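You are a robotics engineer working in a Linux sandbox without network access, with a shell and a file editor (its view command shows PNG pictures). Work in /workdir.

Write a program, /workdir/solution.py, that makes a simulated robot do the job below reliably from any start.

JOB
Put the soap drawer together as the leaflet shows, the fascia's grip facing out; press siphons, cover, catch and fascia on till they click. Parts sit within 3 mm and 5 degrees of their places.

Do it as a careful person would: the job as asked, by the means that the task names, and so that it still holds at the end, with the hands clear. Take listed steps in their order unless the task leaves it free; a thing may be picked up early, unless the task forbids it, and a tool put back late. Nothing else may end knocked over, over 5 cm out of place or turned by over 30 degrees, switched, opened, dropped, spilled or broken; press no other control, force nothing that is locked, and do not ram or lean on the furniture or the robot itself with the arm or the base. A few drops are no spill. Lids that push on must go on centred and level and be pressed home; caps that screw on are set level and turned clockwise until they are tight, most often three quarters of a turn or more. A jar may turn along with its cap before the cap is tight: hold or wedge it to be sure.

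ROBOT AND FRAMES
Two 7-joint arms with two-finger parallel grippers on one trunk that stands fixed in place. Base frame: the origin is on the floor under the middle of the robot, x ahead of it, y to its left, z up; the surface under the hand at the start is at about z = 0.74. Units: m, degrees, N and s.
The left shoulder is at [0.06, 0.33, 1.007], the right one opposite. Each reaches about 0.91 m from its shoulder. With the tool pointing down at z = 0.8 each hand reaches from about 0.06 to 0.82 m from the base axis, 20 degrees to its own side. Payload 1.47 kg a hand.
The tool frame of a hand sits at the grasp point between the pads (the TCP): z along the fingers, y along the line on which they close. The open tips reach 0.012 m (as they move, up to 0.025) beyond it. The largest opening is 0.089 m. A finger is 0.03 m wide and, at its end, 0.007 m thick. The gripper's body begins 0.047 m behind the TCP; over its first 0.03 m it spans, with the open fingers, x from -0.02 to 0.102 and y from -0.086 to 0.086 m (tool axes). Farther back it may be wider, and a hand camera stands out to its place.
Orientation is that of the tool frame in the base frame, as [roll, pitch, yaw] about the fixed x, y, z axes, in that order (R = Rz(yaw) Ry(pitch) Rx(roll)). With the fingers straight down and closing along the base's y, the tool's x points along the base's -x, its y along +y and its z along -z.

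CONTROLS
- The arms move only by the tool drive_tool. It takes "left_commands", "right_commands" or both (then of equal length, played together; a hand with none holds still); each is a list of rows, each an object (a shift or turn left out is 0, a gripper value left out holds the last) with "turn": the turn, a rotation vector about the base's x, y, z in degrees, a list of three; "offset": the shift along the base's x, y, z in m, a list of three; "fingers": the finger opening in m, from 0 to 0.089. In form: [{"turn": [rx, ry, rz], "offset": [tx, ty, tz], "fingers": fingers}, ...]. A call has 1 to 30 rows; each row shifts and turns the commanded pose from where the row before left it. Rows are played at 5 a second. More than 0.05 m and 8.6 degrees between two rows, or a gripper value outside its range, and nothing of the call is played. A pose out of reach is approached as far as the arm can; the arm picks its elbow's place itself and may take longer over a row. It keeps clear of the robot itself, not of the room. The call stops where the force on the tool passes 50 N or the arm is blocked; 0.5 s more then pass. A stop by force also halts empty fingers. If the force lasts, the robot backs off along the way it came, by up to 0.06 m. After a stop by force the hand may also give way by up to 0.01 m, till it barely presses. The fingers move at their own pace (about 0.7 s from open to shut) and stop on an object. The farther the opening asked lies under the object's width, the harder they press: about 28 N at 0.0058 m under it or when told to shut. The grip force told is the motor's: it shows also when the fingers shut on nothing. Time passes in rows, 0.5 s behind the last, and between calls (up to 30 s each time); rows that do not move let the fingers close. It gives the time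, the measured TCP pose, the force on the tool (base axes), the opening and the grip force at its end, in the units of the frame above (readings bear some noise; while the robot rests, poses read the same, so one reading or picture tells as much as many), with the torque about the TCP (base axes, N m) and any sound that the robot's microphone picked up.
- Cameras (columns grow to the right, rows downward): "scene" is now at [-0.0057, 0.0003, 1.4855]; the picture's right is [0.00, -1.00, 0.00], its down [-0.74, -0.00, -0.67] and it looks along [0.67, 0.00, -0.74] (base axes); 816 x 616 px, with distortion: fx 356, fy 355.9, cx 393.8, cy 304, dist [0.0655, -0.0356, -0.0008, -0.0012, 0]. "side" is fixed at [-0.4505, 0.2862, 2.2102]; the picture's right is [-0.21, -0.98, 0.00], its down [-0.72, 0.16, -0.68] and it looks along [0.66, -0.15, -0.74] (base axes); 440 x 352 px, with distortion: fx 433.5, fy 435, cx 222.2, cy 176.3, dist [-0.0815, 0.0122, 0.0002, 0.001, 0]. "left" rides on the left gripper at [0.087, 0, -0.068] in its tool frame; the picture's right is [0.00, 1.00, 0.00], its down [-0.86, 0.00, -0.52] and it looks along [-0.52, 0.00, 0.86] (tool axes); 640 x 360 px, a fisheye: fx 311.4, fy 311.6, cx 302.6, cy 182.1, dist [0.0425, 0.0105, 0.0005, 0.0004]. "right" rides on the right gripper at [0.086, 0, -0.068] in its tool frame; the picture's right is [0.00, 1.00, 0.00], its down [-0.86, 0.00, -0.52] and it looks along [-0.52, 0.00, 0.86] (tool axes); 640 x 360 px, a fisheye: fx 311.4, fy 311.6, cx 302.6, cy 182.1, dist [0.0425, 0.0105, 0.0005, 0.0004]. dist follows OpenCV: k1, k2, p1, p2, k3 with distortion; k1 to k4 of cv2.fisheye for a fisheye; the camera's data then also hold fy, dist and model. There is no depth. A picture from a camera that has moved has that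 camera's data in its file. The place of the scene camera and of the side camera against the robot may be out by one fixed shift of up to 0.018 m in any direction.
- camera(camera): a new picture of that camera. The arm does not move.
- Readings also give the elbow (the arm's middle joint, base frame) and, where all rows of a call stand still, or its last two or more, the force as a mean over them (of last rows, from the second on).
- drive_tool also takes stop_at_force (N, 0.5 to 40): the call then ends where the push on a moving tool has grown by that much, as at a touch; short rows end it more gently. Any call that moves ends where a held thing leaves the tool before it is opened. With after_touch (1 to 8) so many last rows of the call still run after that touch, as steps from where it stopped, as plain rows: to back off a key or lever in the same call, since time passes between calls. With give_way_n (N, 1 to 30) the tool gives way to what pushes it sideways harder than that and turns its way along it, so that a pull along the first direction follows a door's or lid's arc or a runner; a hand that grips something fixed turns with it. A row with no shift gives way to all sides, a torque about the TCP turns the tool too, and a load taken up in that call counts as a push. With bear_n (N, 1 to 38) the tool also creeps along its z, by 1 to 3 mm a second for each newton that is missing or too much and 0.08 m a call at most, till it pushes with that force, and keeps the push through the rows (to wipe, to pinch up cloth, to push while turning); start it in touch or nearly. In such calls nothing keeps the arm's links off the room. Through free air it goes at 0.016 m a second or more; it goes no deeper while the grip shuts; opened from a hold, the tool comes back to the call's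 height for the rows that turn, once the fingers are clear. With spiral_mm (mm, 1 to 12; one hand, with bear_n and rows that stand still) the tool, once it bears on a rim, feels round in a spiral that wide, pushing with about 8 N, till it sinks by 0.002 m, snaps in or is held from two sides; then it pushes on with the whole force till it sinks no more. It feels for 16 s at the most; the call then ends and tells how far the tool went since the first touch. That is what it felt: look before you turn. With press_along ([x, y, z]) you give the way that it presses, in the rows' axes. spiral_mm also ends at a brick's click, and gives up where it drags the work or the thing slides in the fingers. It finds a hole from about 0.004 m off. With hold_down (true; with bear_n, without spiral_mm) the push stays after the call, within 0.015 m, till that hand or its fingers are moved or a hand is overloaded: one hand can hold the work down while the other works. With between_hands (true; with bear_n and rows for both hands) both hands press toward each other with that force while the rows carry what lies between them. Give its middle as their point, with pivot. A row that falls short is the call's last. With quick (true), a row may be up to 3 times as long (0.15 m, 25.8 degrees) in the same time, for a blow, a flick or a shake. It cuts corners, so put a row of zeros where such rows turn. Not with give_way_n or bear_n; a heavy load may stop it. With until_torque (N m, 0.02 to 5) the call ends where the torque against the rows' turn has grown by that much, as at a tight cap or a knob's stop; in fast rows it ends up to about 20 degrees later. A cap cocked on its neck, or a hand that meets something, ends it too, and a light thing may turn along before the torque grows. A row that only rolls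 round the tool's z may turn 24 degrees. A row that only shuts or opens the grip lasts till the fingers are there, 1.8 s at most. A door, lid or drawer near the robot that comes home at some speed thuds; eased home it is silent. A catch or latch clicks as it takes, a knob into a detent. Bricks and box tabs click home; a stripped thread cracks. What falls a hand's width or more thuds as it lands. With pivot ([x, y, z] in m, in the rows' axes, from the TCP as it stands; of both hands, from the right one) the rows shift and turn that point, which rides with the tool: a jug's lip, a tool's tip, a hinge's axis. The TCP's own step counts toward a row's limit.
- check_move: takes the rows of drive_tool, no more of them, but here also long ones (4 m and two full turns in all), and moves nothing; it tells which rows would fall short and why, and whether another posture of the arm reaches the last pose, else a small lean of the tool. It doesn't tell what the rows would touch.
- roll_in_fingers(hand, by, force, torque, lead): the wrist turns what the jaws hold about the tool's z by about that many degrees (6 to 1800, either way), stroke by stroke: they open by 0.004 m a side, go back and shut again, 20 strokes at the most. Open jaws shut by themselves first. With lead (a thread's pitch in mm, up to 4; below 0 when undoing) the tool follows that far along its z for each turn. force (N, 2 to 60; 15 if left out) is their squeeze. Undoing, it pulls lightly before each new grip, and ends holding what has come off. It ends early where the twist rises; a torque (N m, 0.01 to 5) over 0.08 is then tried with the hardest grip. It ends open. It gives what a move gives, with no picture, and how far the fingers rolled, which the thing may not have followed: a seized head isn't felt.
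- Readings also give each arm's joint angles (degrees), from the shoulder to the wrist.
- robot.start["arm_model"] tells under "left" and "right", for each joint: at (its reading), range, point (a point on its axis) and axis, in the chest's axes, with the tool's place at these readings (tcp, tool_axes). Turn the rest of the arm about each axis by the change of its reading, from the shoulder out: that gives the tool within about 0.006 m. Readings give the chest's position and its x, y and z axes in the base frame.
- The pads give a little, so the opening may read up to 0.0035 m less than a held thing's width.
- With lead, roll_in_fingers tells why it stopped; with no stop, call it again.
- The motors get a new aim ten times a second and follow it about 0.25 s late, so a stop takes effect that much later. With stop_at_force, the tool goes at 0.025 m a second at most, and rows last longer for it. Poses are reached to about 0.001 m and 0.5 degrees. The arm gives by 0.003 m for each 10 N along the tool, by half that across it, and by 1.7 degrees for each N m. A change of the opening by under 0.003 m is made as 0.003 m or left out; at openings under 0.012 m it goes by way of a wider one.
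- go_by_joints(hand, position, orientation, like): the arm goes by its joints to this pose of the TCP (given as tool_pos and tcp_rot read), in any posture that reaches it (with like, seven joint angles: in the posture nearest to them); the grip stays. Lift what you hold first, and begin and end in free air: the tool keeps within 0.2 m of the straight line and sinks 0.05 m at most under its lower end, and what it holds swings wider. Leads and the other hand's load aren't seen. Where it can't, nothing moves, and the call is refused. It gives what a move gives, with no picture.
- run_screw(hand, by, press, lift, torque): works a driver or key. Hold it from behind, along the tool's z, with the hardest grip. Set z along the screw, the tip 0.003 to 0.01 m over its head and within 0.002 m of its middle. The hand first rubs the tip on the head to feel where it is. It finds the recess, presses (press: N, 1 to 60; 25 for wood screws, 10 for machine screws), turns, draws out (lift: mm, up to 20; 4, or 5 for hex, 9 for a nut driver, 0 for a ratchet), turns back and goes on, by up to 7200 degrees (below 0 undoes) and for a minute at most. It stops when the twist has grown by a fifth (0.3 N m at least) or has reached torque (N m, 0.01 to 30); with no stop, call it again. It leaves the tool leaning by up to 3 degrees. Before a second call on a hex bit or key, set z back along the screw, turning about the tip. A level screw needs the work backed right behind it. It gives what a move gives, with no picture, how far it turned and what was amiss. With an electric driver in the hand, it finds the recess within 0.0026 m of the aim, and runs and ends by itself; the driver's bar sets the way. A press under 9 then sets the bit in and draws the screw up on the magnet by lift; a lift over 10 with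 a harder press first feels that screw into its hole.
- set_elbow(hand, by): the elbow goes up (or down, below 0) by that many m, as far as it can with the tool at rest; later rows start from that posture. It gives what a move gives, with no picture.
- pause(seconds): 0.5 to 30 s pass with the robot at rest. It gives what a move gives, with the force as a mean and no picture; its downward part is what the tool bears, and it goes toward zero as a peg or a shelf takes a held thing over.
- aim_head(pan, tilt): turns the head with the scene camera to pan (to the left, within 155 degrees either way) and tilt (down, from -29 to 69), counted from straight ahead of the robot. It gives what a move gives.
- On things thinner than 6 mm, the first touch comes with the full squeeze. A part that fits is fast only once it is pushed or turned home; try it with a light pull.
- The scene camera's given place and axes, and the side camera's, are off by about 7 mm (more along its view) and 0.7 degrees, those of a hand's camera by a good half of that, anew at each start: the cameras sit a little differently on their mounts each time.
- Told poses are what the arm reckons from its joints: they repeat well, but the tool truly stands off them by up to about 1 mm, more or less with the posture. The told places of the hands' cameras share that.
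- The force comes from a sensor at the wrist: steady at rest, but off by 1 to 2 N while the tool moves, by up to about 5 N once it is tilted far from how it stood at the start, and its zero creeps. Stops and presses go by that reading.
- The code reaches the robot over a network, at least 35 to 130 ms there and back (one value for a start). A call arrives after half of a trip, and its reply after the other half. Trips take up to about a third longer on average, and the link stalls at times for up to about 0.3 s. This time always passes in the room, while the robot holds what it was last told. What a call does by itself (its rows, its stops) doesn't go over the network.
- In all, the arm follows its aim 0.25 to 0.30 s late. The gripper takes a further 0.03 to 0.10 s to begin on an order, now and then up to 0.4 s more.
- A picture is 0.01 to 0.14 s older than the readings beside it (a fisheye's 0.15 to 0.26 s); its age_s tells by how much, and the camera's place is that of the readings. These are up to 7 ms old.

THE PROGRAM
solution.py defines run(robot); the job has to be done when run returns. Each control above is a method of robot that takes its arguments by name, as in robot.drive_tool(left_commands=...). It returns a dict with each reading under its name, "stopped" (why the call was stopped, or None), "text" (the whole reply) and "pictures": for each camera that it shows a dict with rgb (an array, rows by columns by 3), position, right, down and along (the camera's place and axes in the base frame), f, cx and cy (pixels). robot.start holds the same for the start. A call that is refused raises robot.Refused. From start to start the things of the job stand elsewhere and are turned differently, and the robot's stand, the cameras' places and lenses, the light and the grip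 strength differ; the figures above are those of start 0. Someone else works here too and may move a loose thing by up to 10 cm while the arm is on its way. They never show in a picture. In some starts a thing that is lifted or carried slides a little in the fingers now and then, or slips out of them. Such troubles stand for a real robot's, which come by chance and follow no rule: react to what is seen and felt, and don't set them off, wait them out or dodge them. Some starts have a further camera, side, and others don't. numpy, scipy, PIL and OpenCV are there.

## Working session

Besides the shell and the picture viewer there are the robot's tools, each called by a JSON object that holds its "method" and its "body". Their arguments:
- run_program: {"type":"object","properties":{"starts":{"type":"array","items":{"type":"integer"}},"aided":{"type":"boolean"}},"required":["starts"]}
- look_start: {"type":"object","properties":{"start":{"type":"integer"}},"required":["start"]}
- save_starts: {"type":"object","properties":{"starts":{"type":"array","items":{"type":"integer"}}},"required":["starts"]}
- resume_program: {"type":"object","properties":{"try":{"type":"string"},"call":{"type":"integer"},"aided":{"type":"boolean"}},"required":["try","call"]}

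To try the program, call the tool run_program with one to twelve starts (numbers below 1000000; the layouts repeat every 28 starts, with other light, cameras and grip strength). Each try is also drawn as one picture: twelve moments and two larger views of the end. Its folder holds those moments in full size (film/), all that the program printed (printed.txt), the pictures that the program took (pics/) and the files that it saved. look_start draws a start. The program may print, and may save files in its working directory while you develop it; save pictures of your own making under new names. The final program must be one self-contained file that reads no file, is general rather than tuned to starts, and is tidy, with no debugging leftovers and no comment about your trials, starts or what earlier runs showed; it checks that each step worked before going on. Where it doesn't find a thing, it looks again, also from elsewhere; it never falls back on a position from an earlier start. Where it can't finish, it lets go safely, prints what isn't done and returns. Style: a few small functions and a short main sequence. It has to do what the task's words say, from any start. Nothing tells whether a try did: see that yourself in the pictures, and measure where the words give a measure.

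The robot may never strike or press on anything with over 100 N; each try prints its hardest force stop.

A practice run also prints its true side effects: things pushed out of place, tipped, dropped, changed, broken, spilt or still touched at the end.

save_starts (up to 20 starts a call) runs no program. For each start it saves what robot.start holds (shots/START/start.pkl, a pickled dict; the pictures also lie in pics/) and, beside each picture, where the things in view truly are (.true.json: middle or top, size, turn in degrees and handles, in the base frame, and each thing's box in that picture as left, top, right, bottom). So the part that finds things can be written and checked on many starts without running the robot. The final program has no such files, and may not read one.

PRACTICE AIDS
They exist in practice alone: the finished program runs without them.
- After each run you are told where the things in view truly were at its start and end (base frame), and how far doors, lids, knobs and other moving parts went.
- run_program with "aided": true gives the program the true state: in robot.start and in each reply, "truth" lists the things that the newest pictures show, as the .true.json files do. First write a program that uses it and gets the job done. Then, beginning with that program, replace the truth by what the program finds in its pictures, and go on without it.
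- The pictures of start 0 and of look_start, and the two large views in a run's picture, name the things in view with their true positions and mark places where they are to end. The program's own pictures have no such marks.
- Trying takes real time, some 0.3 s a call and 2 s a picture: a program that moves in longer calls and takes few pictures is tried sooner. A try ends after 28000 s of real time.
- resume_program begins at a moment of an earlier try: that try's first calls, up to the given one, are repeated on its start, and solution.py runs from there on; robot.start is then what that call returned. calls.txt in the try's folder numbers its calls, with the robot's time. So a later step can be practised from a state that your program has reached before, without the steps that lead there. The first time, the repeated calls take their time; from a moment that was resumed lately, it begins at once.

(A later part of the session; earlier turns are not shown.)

View /tmp/m0.png

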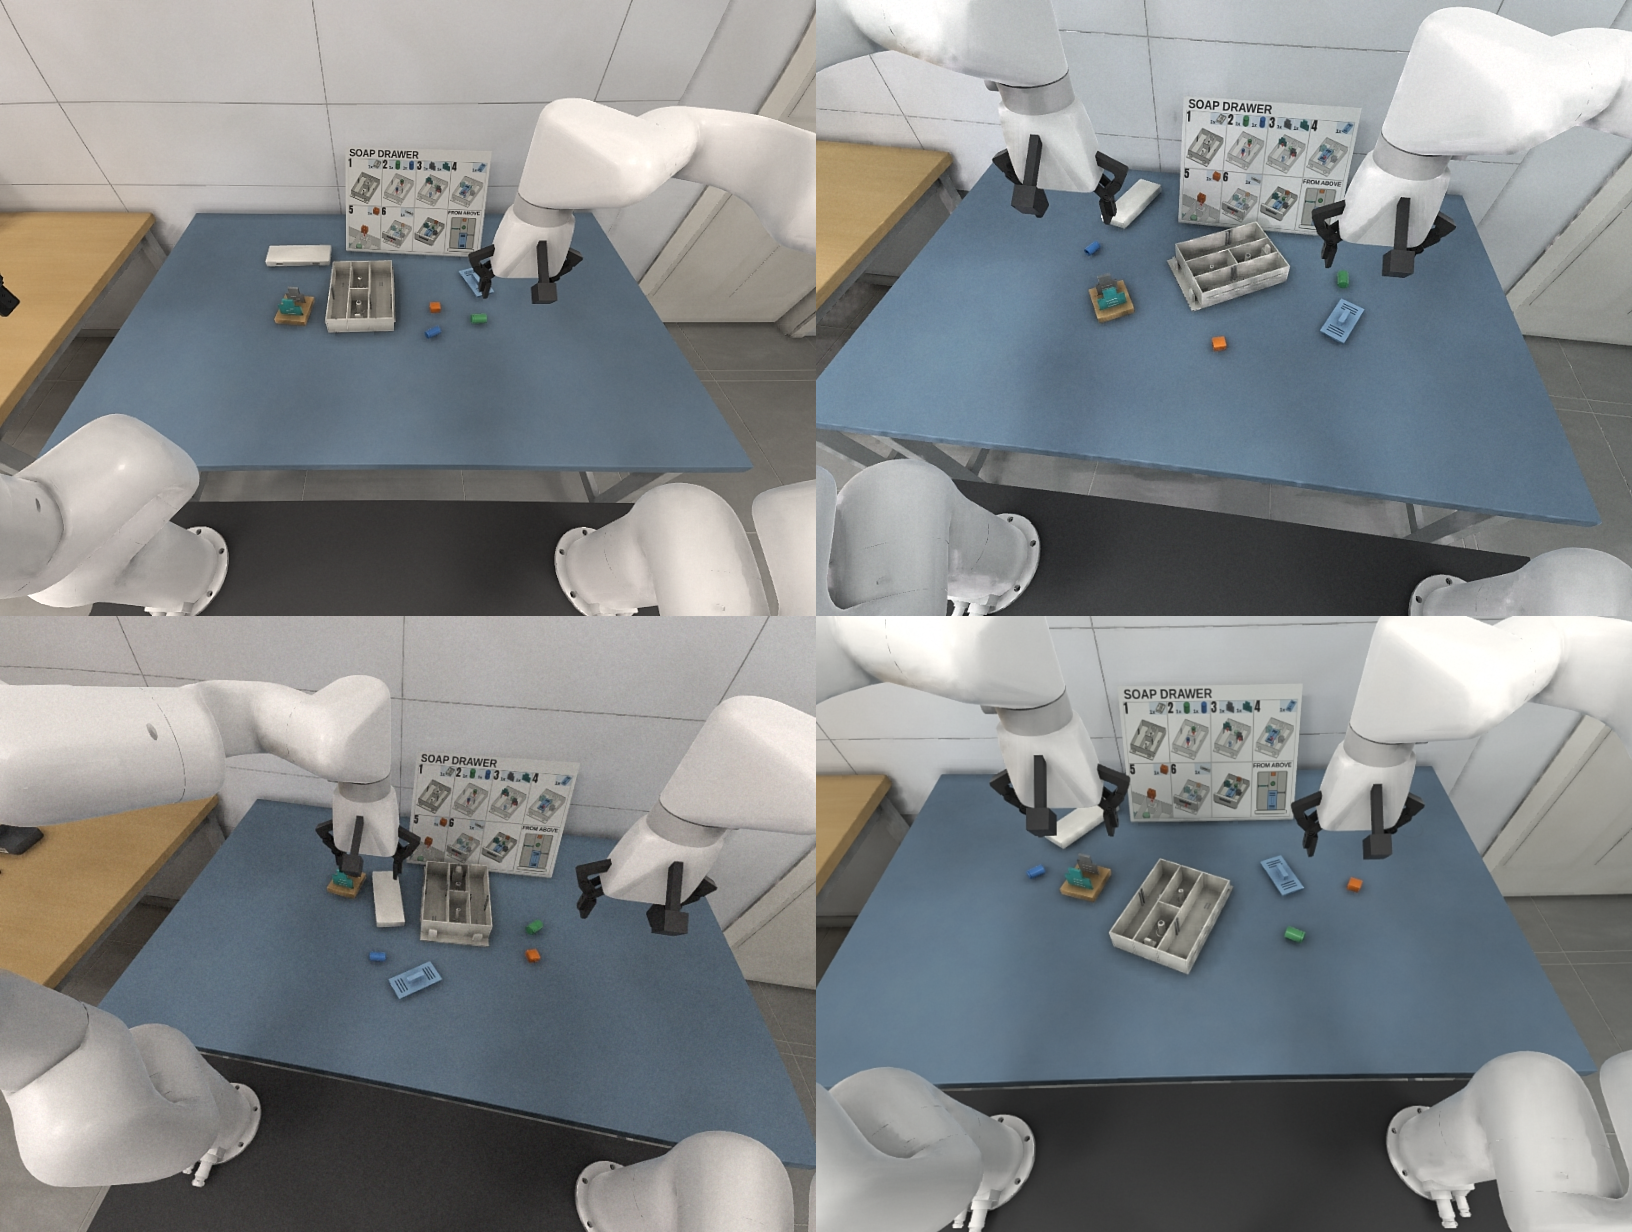

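View /tmp/m2.png

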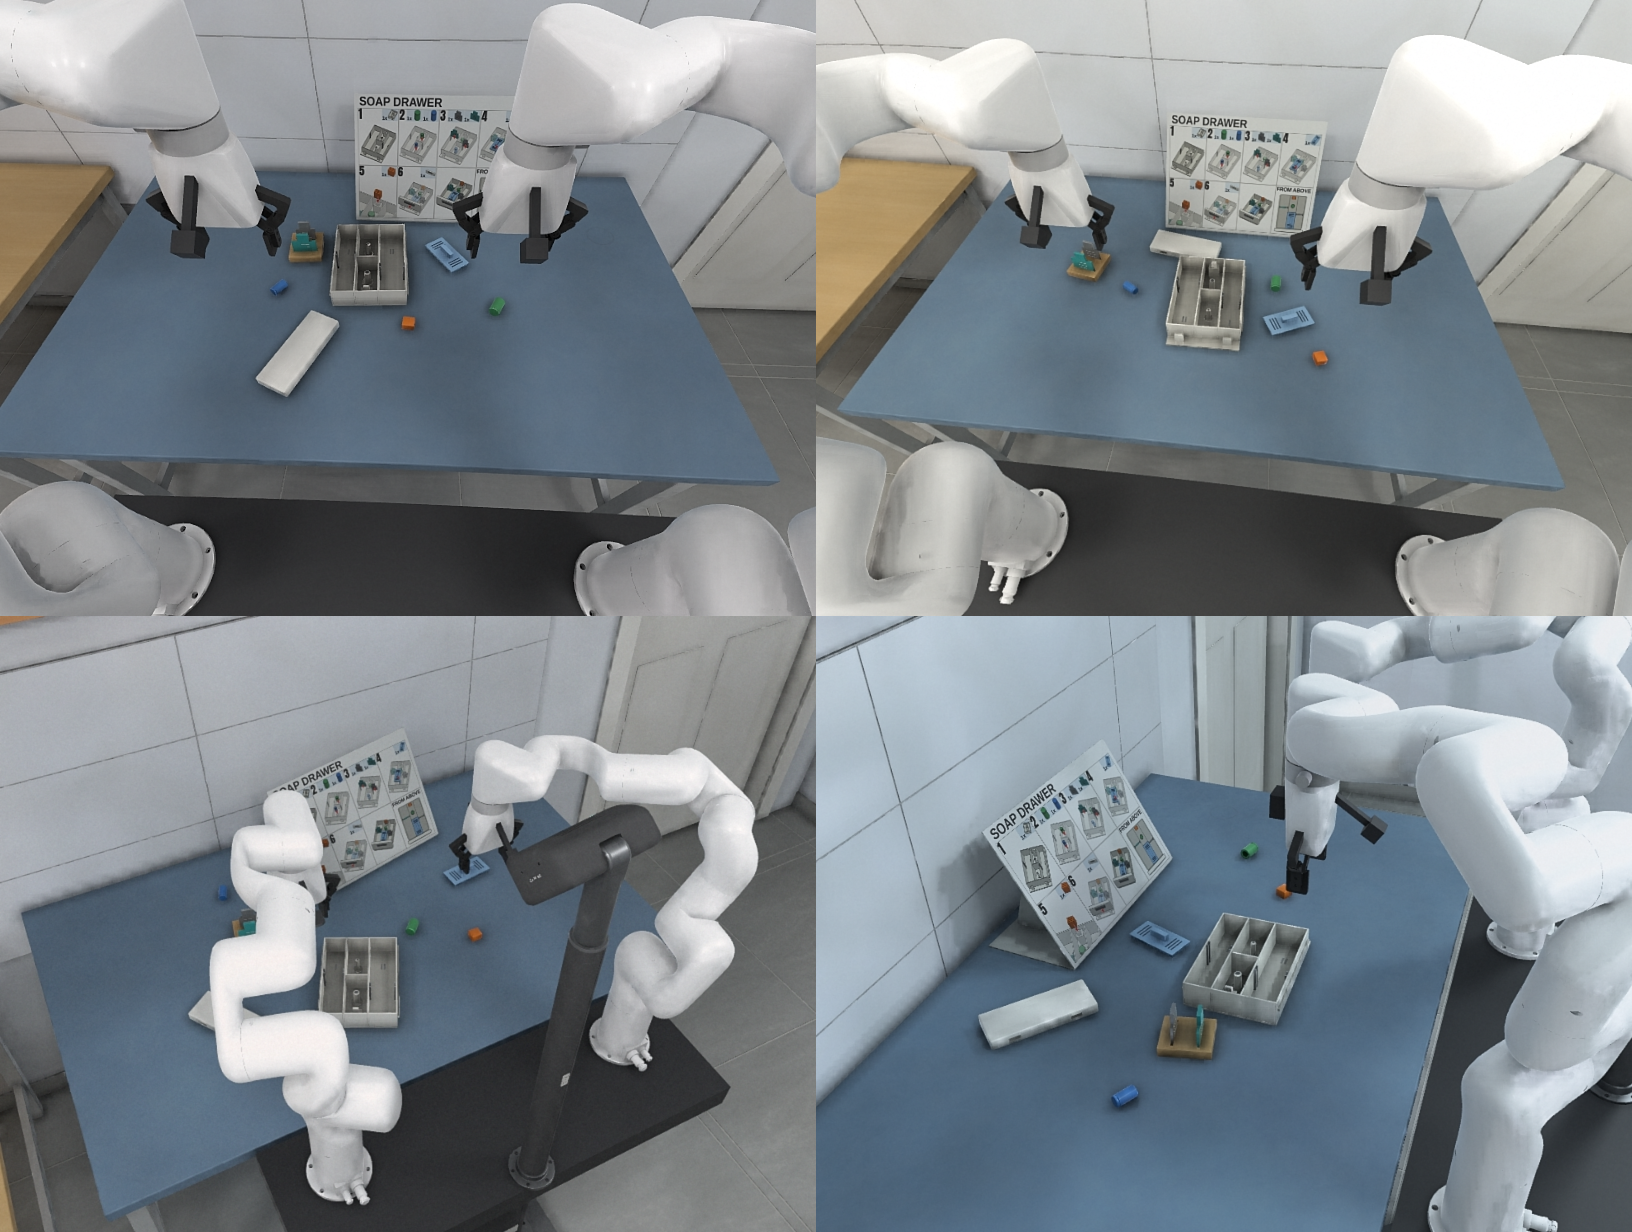

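View /tmp/m4.png

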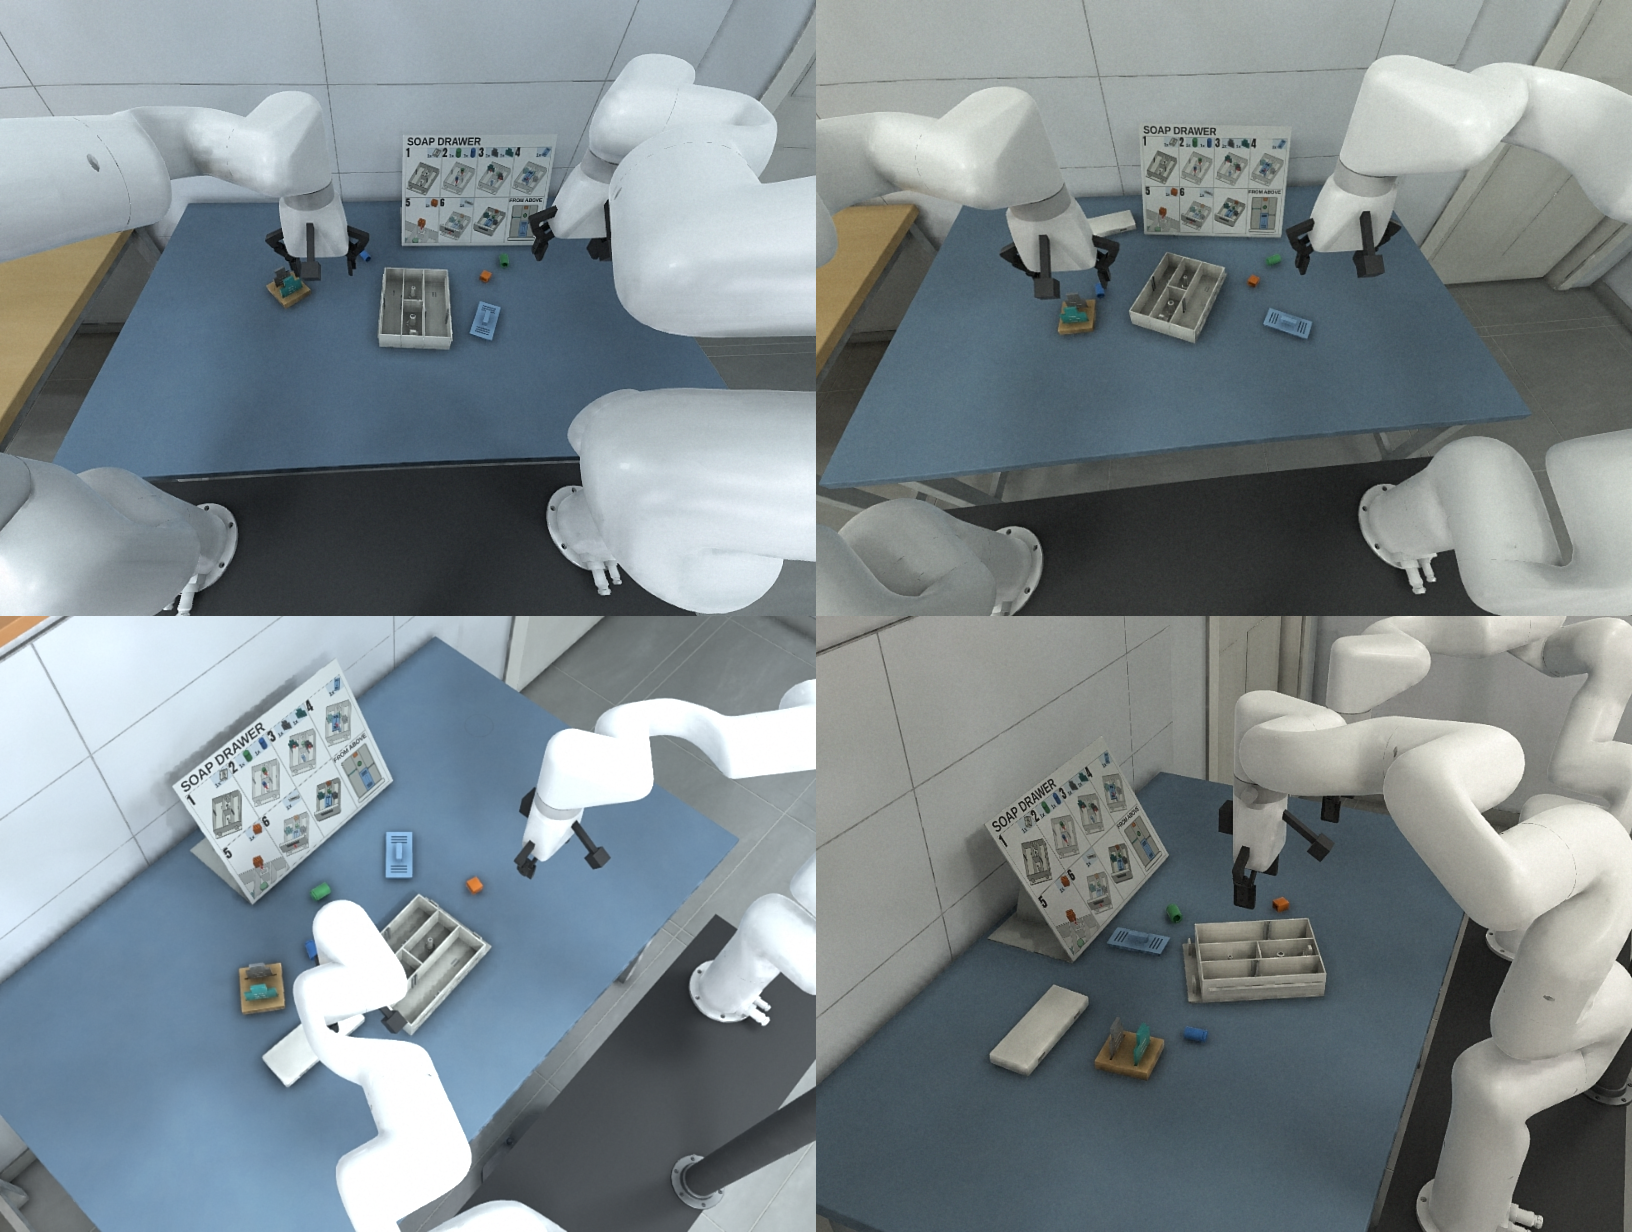

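{"method": "look_start", "body": {"start": 2}}

```text
clock: 0.0
left_tool_pos: [0.4399, 0.1424, 1.042]
left_tcp_rot: [180.0, -0.1, -180.0]
left_wrist_force: [0.0, 0.0, 0.0]
left_ft_torque: [0.0, 0.0, 0.0]
left_width: 0.0888
left_grip_force: 0.0
left_joint angles: [40.4, -11.0, -12.9, 116.0, -2.5, 74.8, -151.6]
left_elbow: [0.0631, 0.343, 1.304]
right_tool_pos: [0.3876, -0.2527, 1.0653]
right_tcp_rot: [-180.0, 0.0, 180.0]
right_wrist_force: [0.0, 0.0, 0.0]
right_ft_torque: [0.0, 0.0, 0.0]
right_width: 0.0888
right_grip_force: 0.0
right_joint angles: [73.7, -42.1, -41.9, 125.4, -26.6, 88.7, -139.3]
right_elbow: [0.047, -0.501, 1.2511]
chest position: [0.0002, 0.0003, 1.0067]
chest axes: [[1.0, 0.0004, 0.0], [-0.0004, 1.0, 0.0], [0.0, 0.0, 1.0]]
head pan, tilt: [10.3, 50.8]
pictures: runs/003_start2/pics/000_scene.png, runs/003_start2/pics/000_right.png, runs/003_start2/pics/000_left.png, runs/003_start2/pics/000_side.png
```

View /workdir/runs/003_start2/pics/000_scene.png

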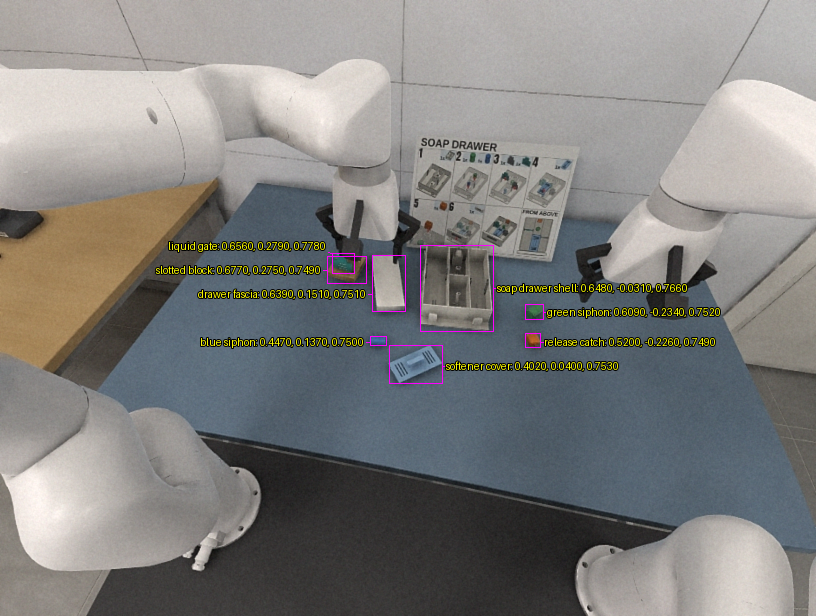

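```bash
cd /workdir; python3 -c "
import cv2
im=cv2.imread('shots/1/pics/000_scene.png')
cv2.imwrite('/tmp/a.png',cv2.resize(im[85:245,355:555],None,fx=6,fy=6,interpolation=cv2.INTER_CUBIC))
"; ls runs runs/*; which gcc g++ cc; python3 -c "import numba" ; pip list 2>/dev/null | head -50
```

```text
runs:
003_start2

runs/003_start2:
picswhich: no gcc in (/usr/local/sbin:/usr/local/bin:/usr/sbin:/usr/bin:/sbin:/bin)
which: no g++ in (/usr/local/sbin:/usr/local/bin:/usr/sbin:/usr/bin:/sbin:/bin)
which: no cc in (/usr/local/sbin:/usr/local/bin:/usr/sbin:/usr/bin:/sbin:/bin)
Traceback (most recent call last):
  File "<string>", line 1, in <module>
    import numba
ModuleNotFoundError: No module named 'numba'
```

View /tmp/a.png

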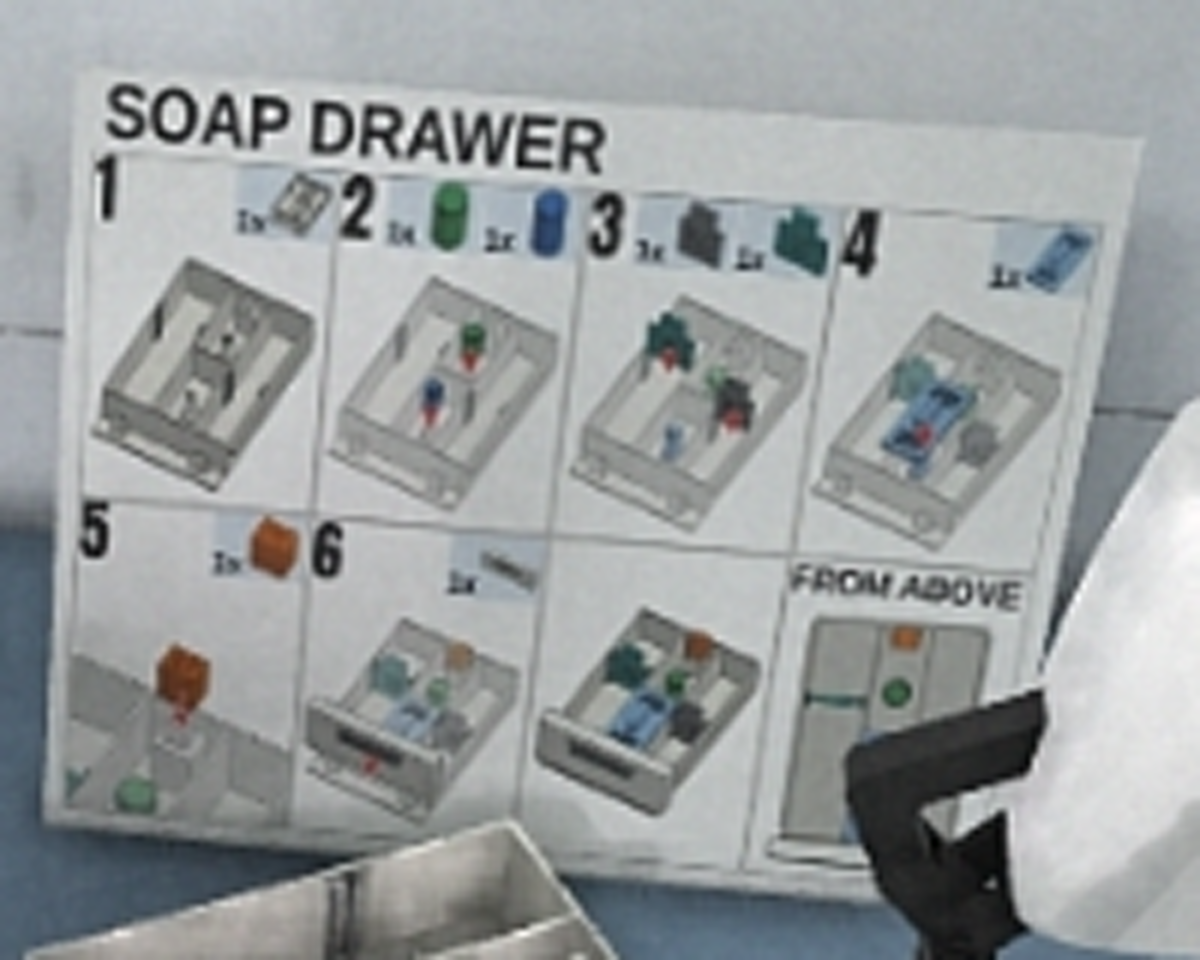

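```bash
mkdir -p /workdir/dev; cd /workdir/dev; cat > xlib.py <<'E'
import numpy as np, cv2, pickle, time
from scipy.spatial.transform import Rotation as Rot
np.set_printoptions(precision=4,suppress=True,linewidth=160)
def U(v): v=np.asarray(v,float); return v/np.linalg.norm(v)
def RZ(d): return Rot.from_euler('z',d,degrees=True).as_matrix()
def RY(d): return Rot.from_euler('y',d,degrees=True).as_matrix()
def RX(d): return Rot.from_euler('x',d,degrees=True).as_matrix()
DOWN=np.diag([-1.,1,-1])
class X:
    def __init__(s,robot):
        s.r=robot; s.s=dict(robot.start); s.log=[]
    def upd(s,r):
        s.s.update(r); return r
    def pose(s,h):
        return np.array(s.s[h+'_tool_pos']),Rot.from_euler('xyz',s.s[h+'_tcp_rot'],degrees=True).as_matrix()
    def move(s,h,p,R=None,f=None,step=0.04,ang=7,**kw):
        p0,R0=s.pose(h)
        if R is None: R=R0
        d=np.asarray(p)-p0; w=Rot.from_matrix(R@R0.T).as_rotvec(degrees=True)
        n=max(1,int(np.ceil(max(np.linalg.norm(d)/step,np.linalg.norm(w)/ang))))
        row={'offset':(d/n).tolist(),'turn':(w/n).tolist()}
        if f is not None: row['fingers']=f
        while n>0:
            k=min(n,30); n-=k
            r=s.upd(s.r.drive_tool(**{h+'_commands':[row]*k},**kw))
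            if r['stopped']: print('STOP',r['stopped']); break
        p1,R1=s.pose(h)
        e=np.linalg.norm(p1-p)
        if e>0.003 and not kw: print('short',h,p,p1)
        return r
    def goj(s,h,p,R,**kw):
        try:
            return s.upd(s.r.go_by_joints(hand=h,position=list(map(float,p)),orientation=Rot.from_matrix(R).as_euler('xyz',degrees=True).tolist(),**kw))
        except s.r.Refused as e:
            print('refused',h,p,e)
    def grip(s,h,f):
        return s.upd(s.r.drive_tool(**{h+'_commands':[{'fingers':f}]}))
    def pic(s,c,tag=''):
        r=s.upd(s.r.camera(camera=c)); P=r['pictures'][c]
        s.log.append(dict(tag=tag,cam=c,pic=P,state={k:v for k,v in s.s.items() if k not in('pictures','arm_model')}))
        return P
    def save(s): pickle.dump(s.log,open('log.pkl','wb'))
    def look(s,h,target,dist,yaw=0,tilt=0,tag=''):
        # camera axis tilted by `tilt` from straight down, heading yaw
        R=RZ(yaw)@RY(31.2-tilt)@DOWN
        al=R@np.array([-.517,0,.856]); c=np.asarray(target)-al*dist
        p=c-R@np.array([.087,0,-.068])
        if s.goj(h,p,R) is None: return
        s.upd(s.r.pause(seconds=0.5))
        return s.pic(h,tag)
E
cat > e1.py <<'E'
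def run(robot):
    x=X(robot)
    T={t['name']:t for t in robot.start['truth']}
    print(robot.start['truth'])
    t=time.time()
    r=x.move('right',[0.45,-0.25,1.05]); print(r['text']); print([k for k in r], list(r['pictures']),time.time()-t)
    t=time.time()
    r=x.goj('left',[0.45,0.4,1.05],DOWN); print(r['text']); print([k for k in r],time.time()-t)
    r=robot.check_move(left_commands=[{'offset':[0.6,0,-0.2]}]); print(r)
    # leaflet
    for y in (-0.14,-0.04,0.06):
        for z in (0.82,0.95):
            x.look('right',[0.87+(z-0.8)*0.5,y,z],0.2,0,55,'leaf')
    x.goj('right',[0.45,-0.25,1.0],DOWN)
    for n in ('softener cover','green siphon','release catch','blue siphon'):
        t=T[n]
        for yaw,tilt in ((0,25),(90,35),(-90,35)):
            x.look('right',t['centre'],0.17,yaw,tilt,n)
    x.goj('right',[0.35,-0.35,1.0],DOWN)
    for n in ('liquid gate','drawer fascia'):
        t=T[n]
        for yaw,tilt in ((0,40),(90,35),(-90,35)):
            x.look('left',t['centre'],0.2,yaw,tilt,n)
    t=T['soap drawer shell']
    for yaw,tilt in ((0,0),(0,30),(90,20),(-90,20),(180,30)):
        x.look('left',t['centre'],0.22,yaw,tilt,'shell')
    x.save()
E
cat xlib.py e1.py > ../solution.py
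```

```text
(no output)
```

{"method": "run_program", "body": {"starts": [0], "aided": true}}

```text
start 0: the program ran to its end; ended at 108 s after 76 calls; force stops 0; side effects: none; picture: runs/004_start0/film.png
truly, at the start (base frame, m): soap drawer shell middle [0.674, 0.087, 0.766], turned 92.0 degrees; liquid gate middle [0.599, 0.267, 0.778], turned -97.0 degrees; prewash divider middle [0.642, 0.262, 0.778], turned -97.0 degrees; blue siphon middle [0.543, -0.101, 0.75], turned 121.0 degrees; green siphon middle [0.587, -0.224, 0.752], turned 93.0 degrees; softener cover middle [0.73, -0.239, 0.753], turned -70.0 degrees; release catch middle [0.628, -0.114, 0.749], turned -177.0 degrees; drawer fascia middle [0.84, 0.292, 0.751], turned 91.0 degrees
truly, at the end (base frame, m): soap drawer shell middle [0.674, 0.087, 0.766], turned 92.0 degrees; liquid gate middle [0.599, 0.267, 0.778], turned -97.0 degrees; prewash divider middle [0.642, 0.262, 0.778], turned -97.0 degrees; blue siphon middle [0.543, -0.101, 0.75], turned 121.0 degrees; green siphon middle [0.587, -0.224, 0.752], turned 93.0 degrees; softener cover middle [0.712, -0.254, 0.753], turned -85.0 degrees; release catch middle [0.628, -0.114, 0.749], turned -177.0 degrees; drawer fascia middle [0.84, 0.292, 0.751], turned 91.0 degrees; slotted block middle [0.62, 0.264, 0.749], turned -7.0 degrees; soap drawer leaflet middle [0.956, -0.065, 0.873], turned -95.0 degrees
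w', 'right_tool_pos', 'right_tcp_rot', 'right_wrist_force', 'right_ft_torque', 'right_width', 'right_grip_force', 'right_joint angles', 'right_elbow', 'chest position', 'chest axes', 'head pan, tilt', 'truth', 'pictures'] 4.752631664276123
{'stopped': None, 'text': 'left hand would fall short: row 1 (row 1: the arm is stretched; short by 0.315 m and 0.0 degrees; no clear posture reaches the last pose from here)', 'left hand would fall short': 'row 1 (row 1: the arm is stretched; short by 0.315 m and 0.0 degrees; no clear posture reaches the last pose from here)', 'truth': [{'name': 'soap drawer shell', 'centre': [0.674, 0.087, 0.766], 'size': [0.178, 0.244, 0.052], 'yaw': 92.0, 'tilt': 0, 'foot_top_z': [0.74, 0.792]}, {'name': 'liquid gate', 'centre': [0.599, 0.267, 0.778], 'size': [0.059, 0.007, 0.068], 'yaw': -97.0, 'tilt': 0, 'foot_top_z': [0.744, 0.812]}, {'name': 'prewash divider', 'centre': [0.642, 0.262, 0.778], 'size': [0.047, 0.007, 0.068], 'yaw': -97.0, 'tilt': 0, 'foot_top_z': [0.744, 0.812]}, {'name': 'blue siphon', 'centre': [0.543, -0.101, 0.75], 'size': [0.02, 0.02, 0.037], 'yaw': 121.0, 'tilt': 90, 'foot_top_z': [0.74, 0.76]}, {'name': 'green siphon', 'centre': [0.587, -0.224, 0.752], 'size': [0.024, 0.024, 0.037], 'yaw': 93.0, 'tilt': 90, 'foot_top_z': [0.74, 0.764]}, {'name': 'softener cover', 'centre': [0.73, -0.239, 0.753], 'size': [0.055, 0.111, 0.026], 'yaw': -70.0, 'tilt': 0, 'foot_top_z': [0.74, 0.766]}, {'name': 'release catch', 'centre': [0.628, -0.114, 0.749], 'size': [0.024, 0.018, 0.026], 'yaw': -177.0, 'tilt': 90, 'foot_top_z': [0.74, 0.758]}, {'name': 'drawer fascia', 'centre': [0.84, 0.292, 0.751], 'size': [0.19, 0.025, 0.072], 'yaw': 91.0, 'tilt': 87, 'foot_top_z': [0.737, 0.766]}, {'name': 'slotted block', 'centre': [0.62, 0.264, 0.749],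 'size': [0.09, 0.08, 0.018], 'yaw': -7.0, 'tilt': 0, 'foot_top_z': [0.74, 0.758]}], 'pictures': {}}
refused right [ 0.8883 -0.14    1.0378] it found no way there; nothing moved
refused right [ 0.8233 -0.04    0.9078] it found no way there; nothing moved
refused right [ 0.8883 -0.04    1.0378] it found no way there; nothing moved
refused right [0.8233 0.06   0.9078] it found no way there; nothing moved
refused right [0.8883 0.06   1.0378] it found no way there; nothing moved
refused left [0.84   0.2688 0.8529] it found no way there; nothing moved
refused left [0.84   0.3152 0.8529] it found no way there; nothing moved
refused left [0.7135 0.087  0.8828] it found no way there; nothing moved
```

```bash
cd /workdir/runs/004_start0; ls . pics; head -c 5000 printed.txt | tail -c 3500; head -20 calls.txt; cat > /workdir/dev/mont.py <<'E'
import sys,pickle,cv2,numpy as np
def mont(ims,cols,out,sc=1):
    ims=[cv2.resize(i,None,fx=sc,fy=sc,interpolation=cv2.INTER_CUBIC) if sc!=1 else i for i in ims]
    h=max(i.shape[0] for i in ims); w=max(i.shape[1] for i in ims)
    rows=-(-len(ims)//cols)
    M=np.zeros((h*rows,w*cols,3),np.uint8)
    for k,i in enumerate(ims):
        M[k//cols*h:k//cols*h+i.shape[0],k%cols*w:k%cols*w+i.shape[1]]=i
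    cv2.imwrite(out,M)
if __name__=='__main__':
    L=pickle.load(open(sys.argv[1]+'/log.pkl','rb'))
    if len(sys.argv)==2:
        print([(i,l['tag']) for i,l in enumerate(L)]); sys.exit()
    idx=eval(sys.argv[2]); cols=int(sys.argv[3]); sc=float(sys.argv[4]) if len(sys.argv)>4 else 1
    crop=eval(sys.argv[5]) if len(sys.argv)>5 else None
    ims=[]
    for i in idx:
        im=L[i]['pic']['rgb'][...,::-1].copy()
        if crop: im=im[crop[1]:crop[3],crop[0]:crop[2]]
        im=cv2.resize(im,None,fx=sc,fy=sc,interpolation=cv2.INTER_CUBIC)
        cv2.putText(im,f"{i} {L[i]['tag']}",(4,14),0,0.5,(0,255,255),1); ims.append(im)
    mont(ims,cols,'/tmp/a.png')
E
python3 /workdir/dev/mont.py .
```

```text
.:
calls.txt
film
film.png
log.pkl
pics
printed.txt
solution.py

pics:
000_left.json
000_left.png
000_right.json
000_right.png
000_scene.json
000_scene.png
000_side.json
000_side.png
007_right.json
007_right.png
017_right.json
017_right.png
021_right.json
021_right.png
025_right.json
025_right.png
028_right.json
028_right.png
032_right.json
032_right.png
036_right.json
036_right.png
039_right.json
039_right.png
043_right.json
043_right.png
047_right.json
047_right.png
050_right.json
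050_right.png
054_right.json
054_right.png
058_right.json
058_right.png
063_left.json
063_left.png
067_left.json
067_left.png
070_left.json
070_left.png
074_left.json
074_left.png
080_left.json
080_left.png
084_left.json
084_left.png
088_left.json
088_left.png
091_left.json
091_left.png
503]
right_tcp_rot: [179.8, -0.1, -179.7]
right_wrist_force: [0.2, 0.3, 0.3]
right_ft_torque: [-0.04, 0.04, -0.01]
right_width: 0.0888
right_grip_force: 0.0
right_joint angles: [80.1, -31.5, -53.9, 118.3, -25.0, 82.3, -146.2]
right_elbow: [0.0801, -0.4619, 1.273]
right joints allow a turn about the tool's z of: [340.0, -60.0]
chest position: [0.0, 0.0003, 1.007]
chest axes: [[1.0, 0.0, 0.0], [0.0, 1.0, -0.0001], [0.0, 0.0001, 1.0]]
head pan, tilt: [0.1, 48.0]
['stopped', 'text', 'clock', 'left_tool_pos', 'left_tcp_rot', 'left_wrist_force', 'left_ft_torque', 'left_width', 'left_grip_force', 'left_joint angles', 'left_elbow', 'right_tool_pos', 'right_tcp_rot', 'right_wrist_force', 'right_ft_torque', 'right_width', 'right_grip_force', 'right_joint angles', 'right_elbow', "right joints allow a turn about the tool's z of", 'chest position', 'chest axes', 'head pan, tilt', 'truth', 'pictures'] [] 1.9503965377807617
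clock: 3.1
left_tool_pos: [0.4509, 0.4003, 1.0499]
left_tcp_rot: [179.9, 0.0, 179.9]
left_wrist_force: [0.0, -0.1, 0.2]
left_ft_torque: [0.02, 0.01, 0.0]
left_width: 0.0888
left_grip_force: 0.0
left_joint angles: [-110.6, -67.0, 56.3, 114.4, 53.4, 107.6, 121.9]
left_elbow: [0.1919, 0.1039, 1.1478]
right_tool_pos: [0.4496, -0.2502, 1.05]
right_tcp_rot: [179.8, 0.0, -179.8]
right_wrist_force: [0.1, 0.0, 0.1]
right_ft_torque: [-0.01, 0.03, 0.0]
right_width: 0.0888
right_grip_force: 0.0
right_joint angles: [80.0, -31.5, -53.9, 118.4, -25.1, 82.2, -146.1]
right_elbow: [0.0801, -0.4619, 1.273]
chest position: [0.0, 0.0002, 1.007]
chest axes: [[1.0, -0.0001, 0.0], [0.0001, 1.0, 0.0], [0.0, 0.0, 1.0]]
head pan, tilt: [0.1, 48.0]
['stopped', 'text', 'clock', 'left_tool_pos', 'left_tcp_rot', 'left_wrist_force', 'left_ft_torque', 'left_width', 'left_grip_force', 'left_joint angles', 'left_elbow', 'right_tool_pos', 'right_tcp_rot', 'right_wrist_force', 'right_ft_torque', 'right_width', 'right_grip_force', 'right_joint angles', 'right_elbow', 'chest position', 'chest axes', 'head pan, tilt', 'truth', 'pictures'] 4.752631664276123
{'stopped': None, 'text': 'left hand would fall short: row 1 (row 1: the arm is stretched; short by 0.315 m and 0.0 degrees; no clear posture reaches the last pose from here)', 'left hand would fall short': 'row 1 (row 1: the arm is stretched; short by 0.315 m and 0.0 degrees; no clear posture reaches the last pose from here)', 'truth': [{'name': 'soap drawer shell', 'centre': [0.674, 0.087, 0.766], 'size': [0.178, 0.244, 0.052], 'yaw': 92.0, 'tilt': 0, 'foot_top_z': [0.74, 0.792]}, {'name': 'liquid gate', 'centre': [0.599, 0.267, 0.778], 'size': [0.059, 0.007, 0.068], 'yaw': -97.0, 'tilt': 0, 'foot_top_z': [0.744, 0.812]}, {'name': 'prewash divider', 'centre':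 [0.642, 0.262, 0.778], 'size': [0.047, 0.007, 0.068], 'yaw': -97.0, 'tilt': 0, 'foot_top_z': [0.744, 0.812]}, {'name': 'blue siphon', 'centre': [0.543, -0.101, 0.75], 'size': [0.02, 0.02, 0.037], 'yaw': 121.0, 'tilt': 90, 'foot_top_z': [0.74, 0.76]}, {'name': 'green siphon', 'centre': [0.587, -0.224, 0.752], 'size': [0.024, 0.024, 0.037], 'yaw': 93.0, 'tilt': 90, 'foot_top_z': [0.74, 0.764]}, {'name': 'softener cover', 'centre': [0.73, -0.239, 0.753], 'size': [0.055, 0.111, 0.026], 'yaw': -70.0, 'tilt': 0, 'foot_top_z': [0.74, 0.766]}, {'name': 'release catch', 'centre': [0.628, -0.114, 0.749], 'size': [0.024, 0.018, 0.026], 'yaw': -177.0, 'tilt': 90, 'foot_top_z': [0.74, 0.758]}, {'name': 'drawer fascia', 'centre': [0.84, 0.292, 0.751], 'size': [0.19, 0.025, 0.1 1.0 s drive_tool
2 3.1 s go_by_joints
3 3.1 s check_move
4 5.7 s go_by_joints
5 6.8 s pause
6 6.8 s camera
7 9.4 s go_by_joints
8 11.8 s go_by_joints
9 12.9 s pause
10 12.9 s camera
11 18.5 s go_by_joints
12 19.6 s pause
13 19.6 s camera
14 23.3 s go_by_joints
15 24.4 s pause
16 24.4 s camera
17 26.8 s go_by_joints
18 27.9 s pause
19 27.9 s camera
20 33.4 s go_by_joints
[(0, 'leaf'), (1, 'softener cover'), (2, 'softener cover'), (3, 'softener cover'), (4, 'green siphon'), (5, 'green siphon'), (6, 'green siphon'), (7, 'release catch'), (8, 'release catch'), (9, 'release catch'), (10, 'blue siphon'), (11, 'blue siphon'), (12, 'blue siphon'), (13, 'liquid gate'), (14, 'liquid gate'), (15, 'liquid gate'), (16, 'drawer fascia'), (17, 'shell'), (18, 'shell'), (19, 'shell'), (20, 'shell')]
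```

```bash
cd /workdir/runs/004_start0; python3 /workdir/dev/mont.py . "range(0,12)" 3; cp /tmp/a.png /tmp/b.png;  python3 /workdir/dev/mont.py . "range(12,21)" 3
```

```text
(no output)
```

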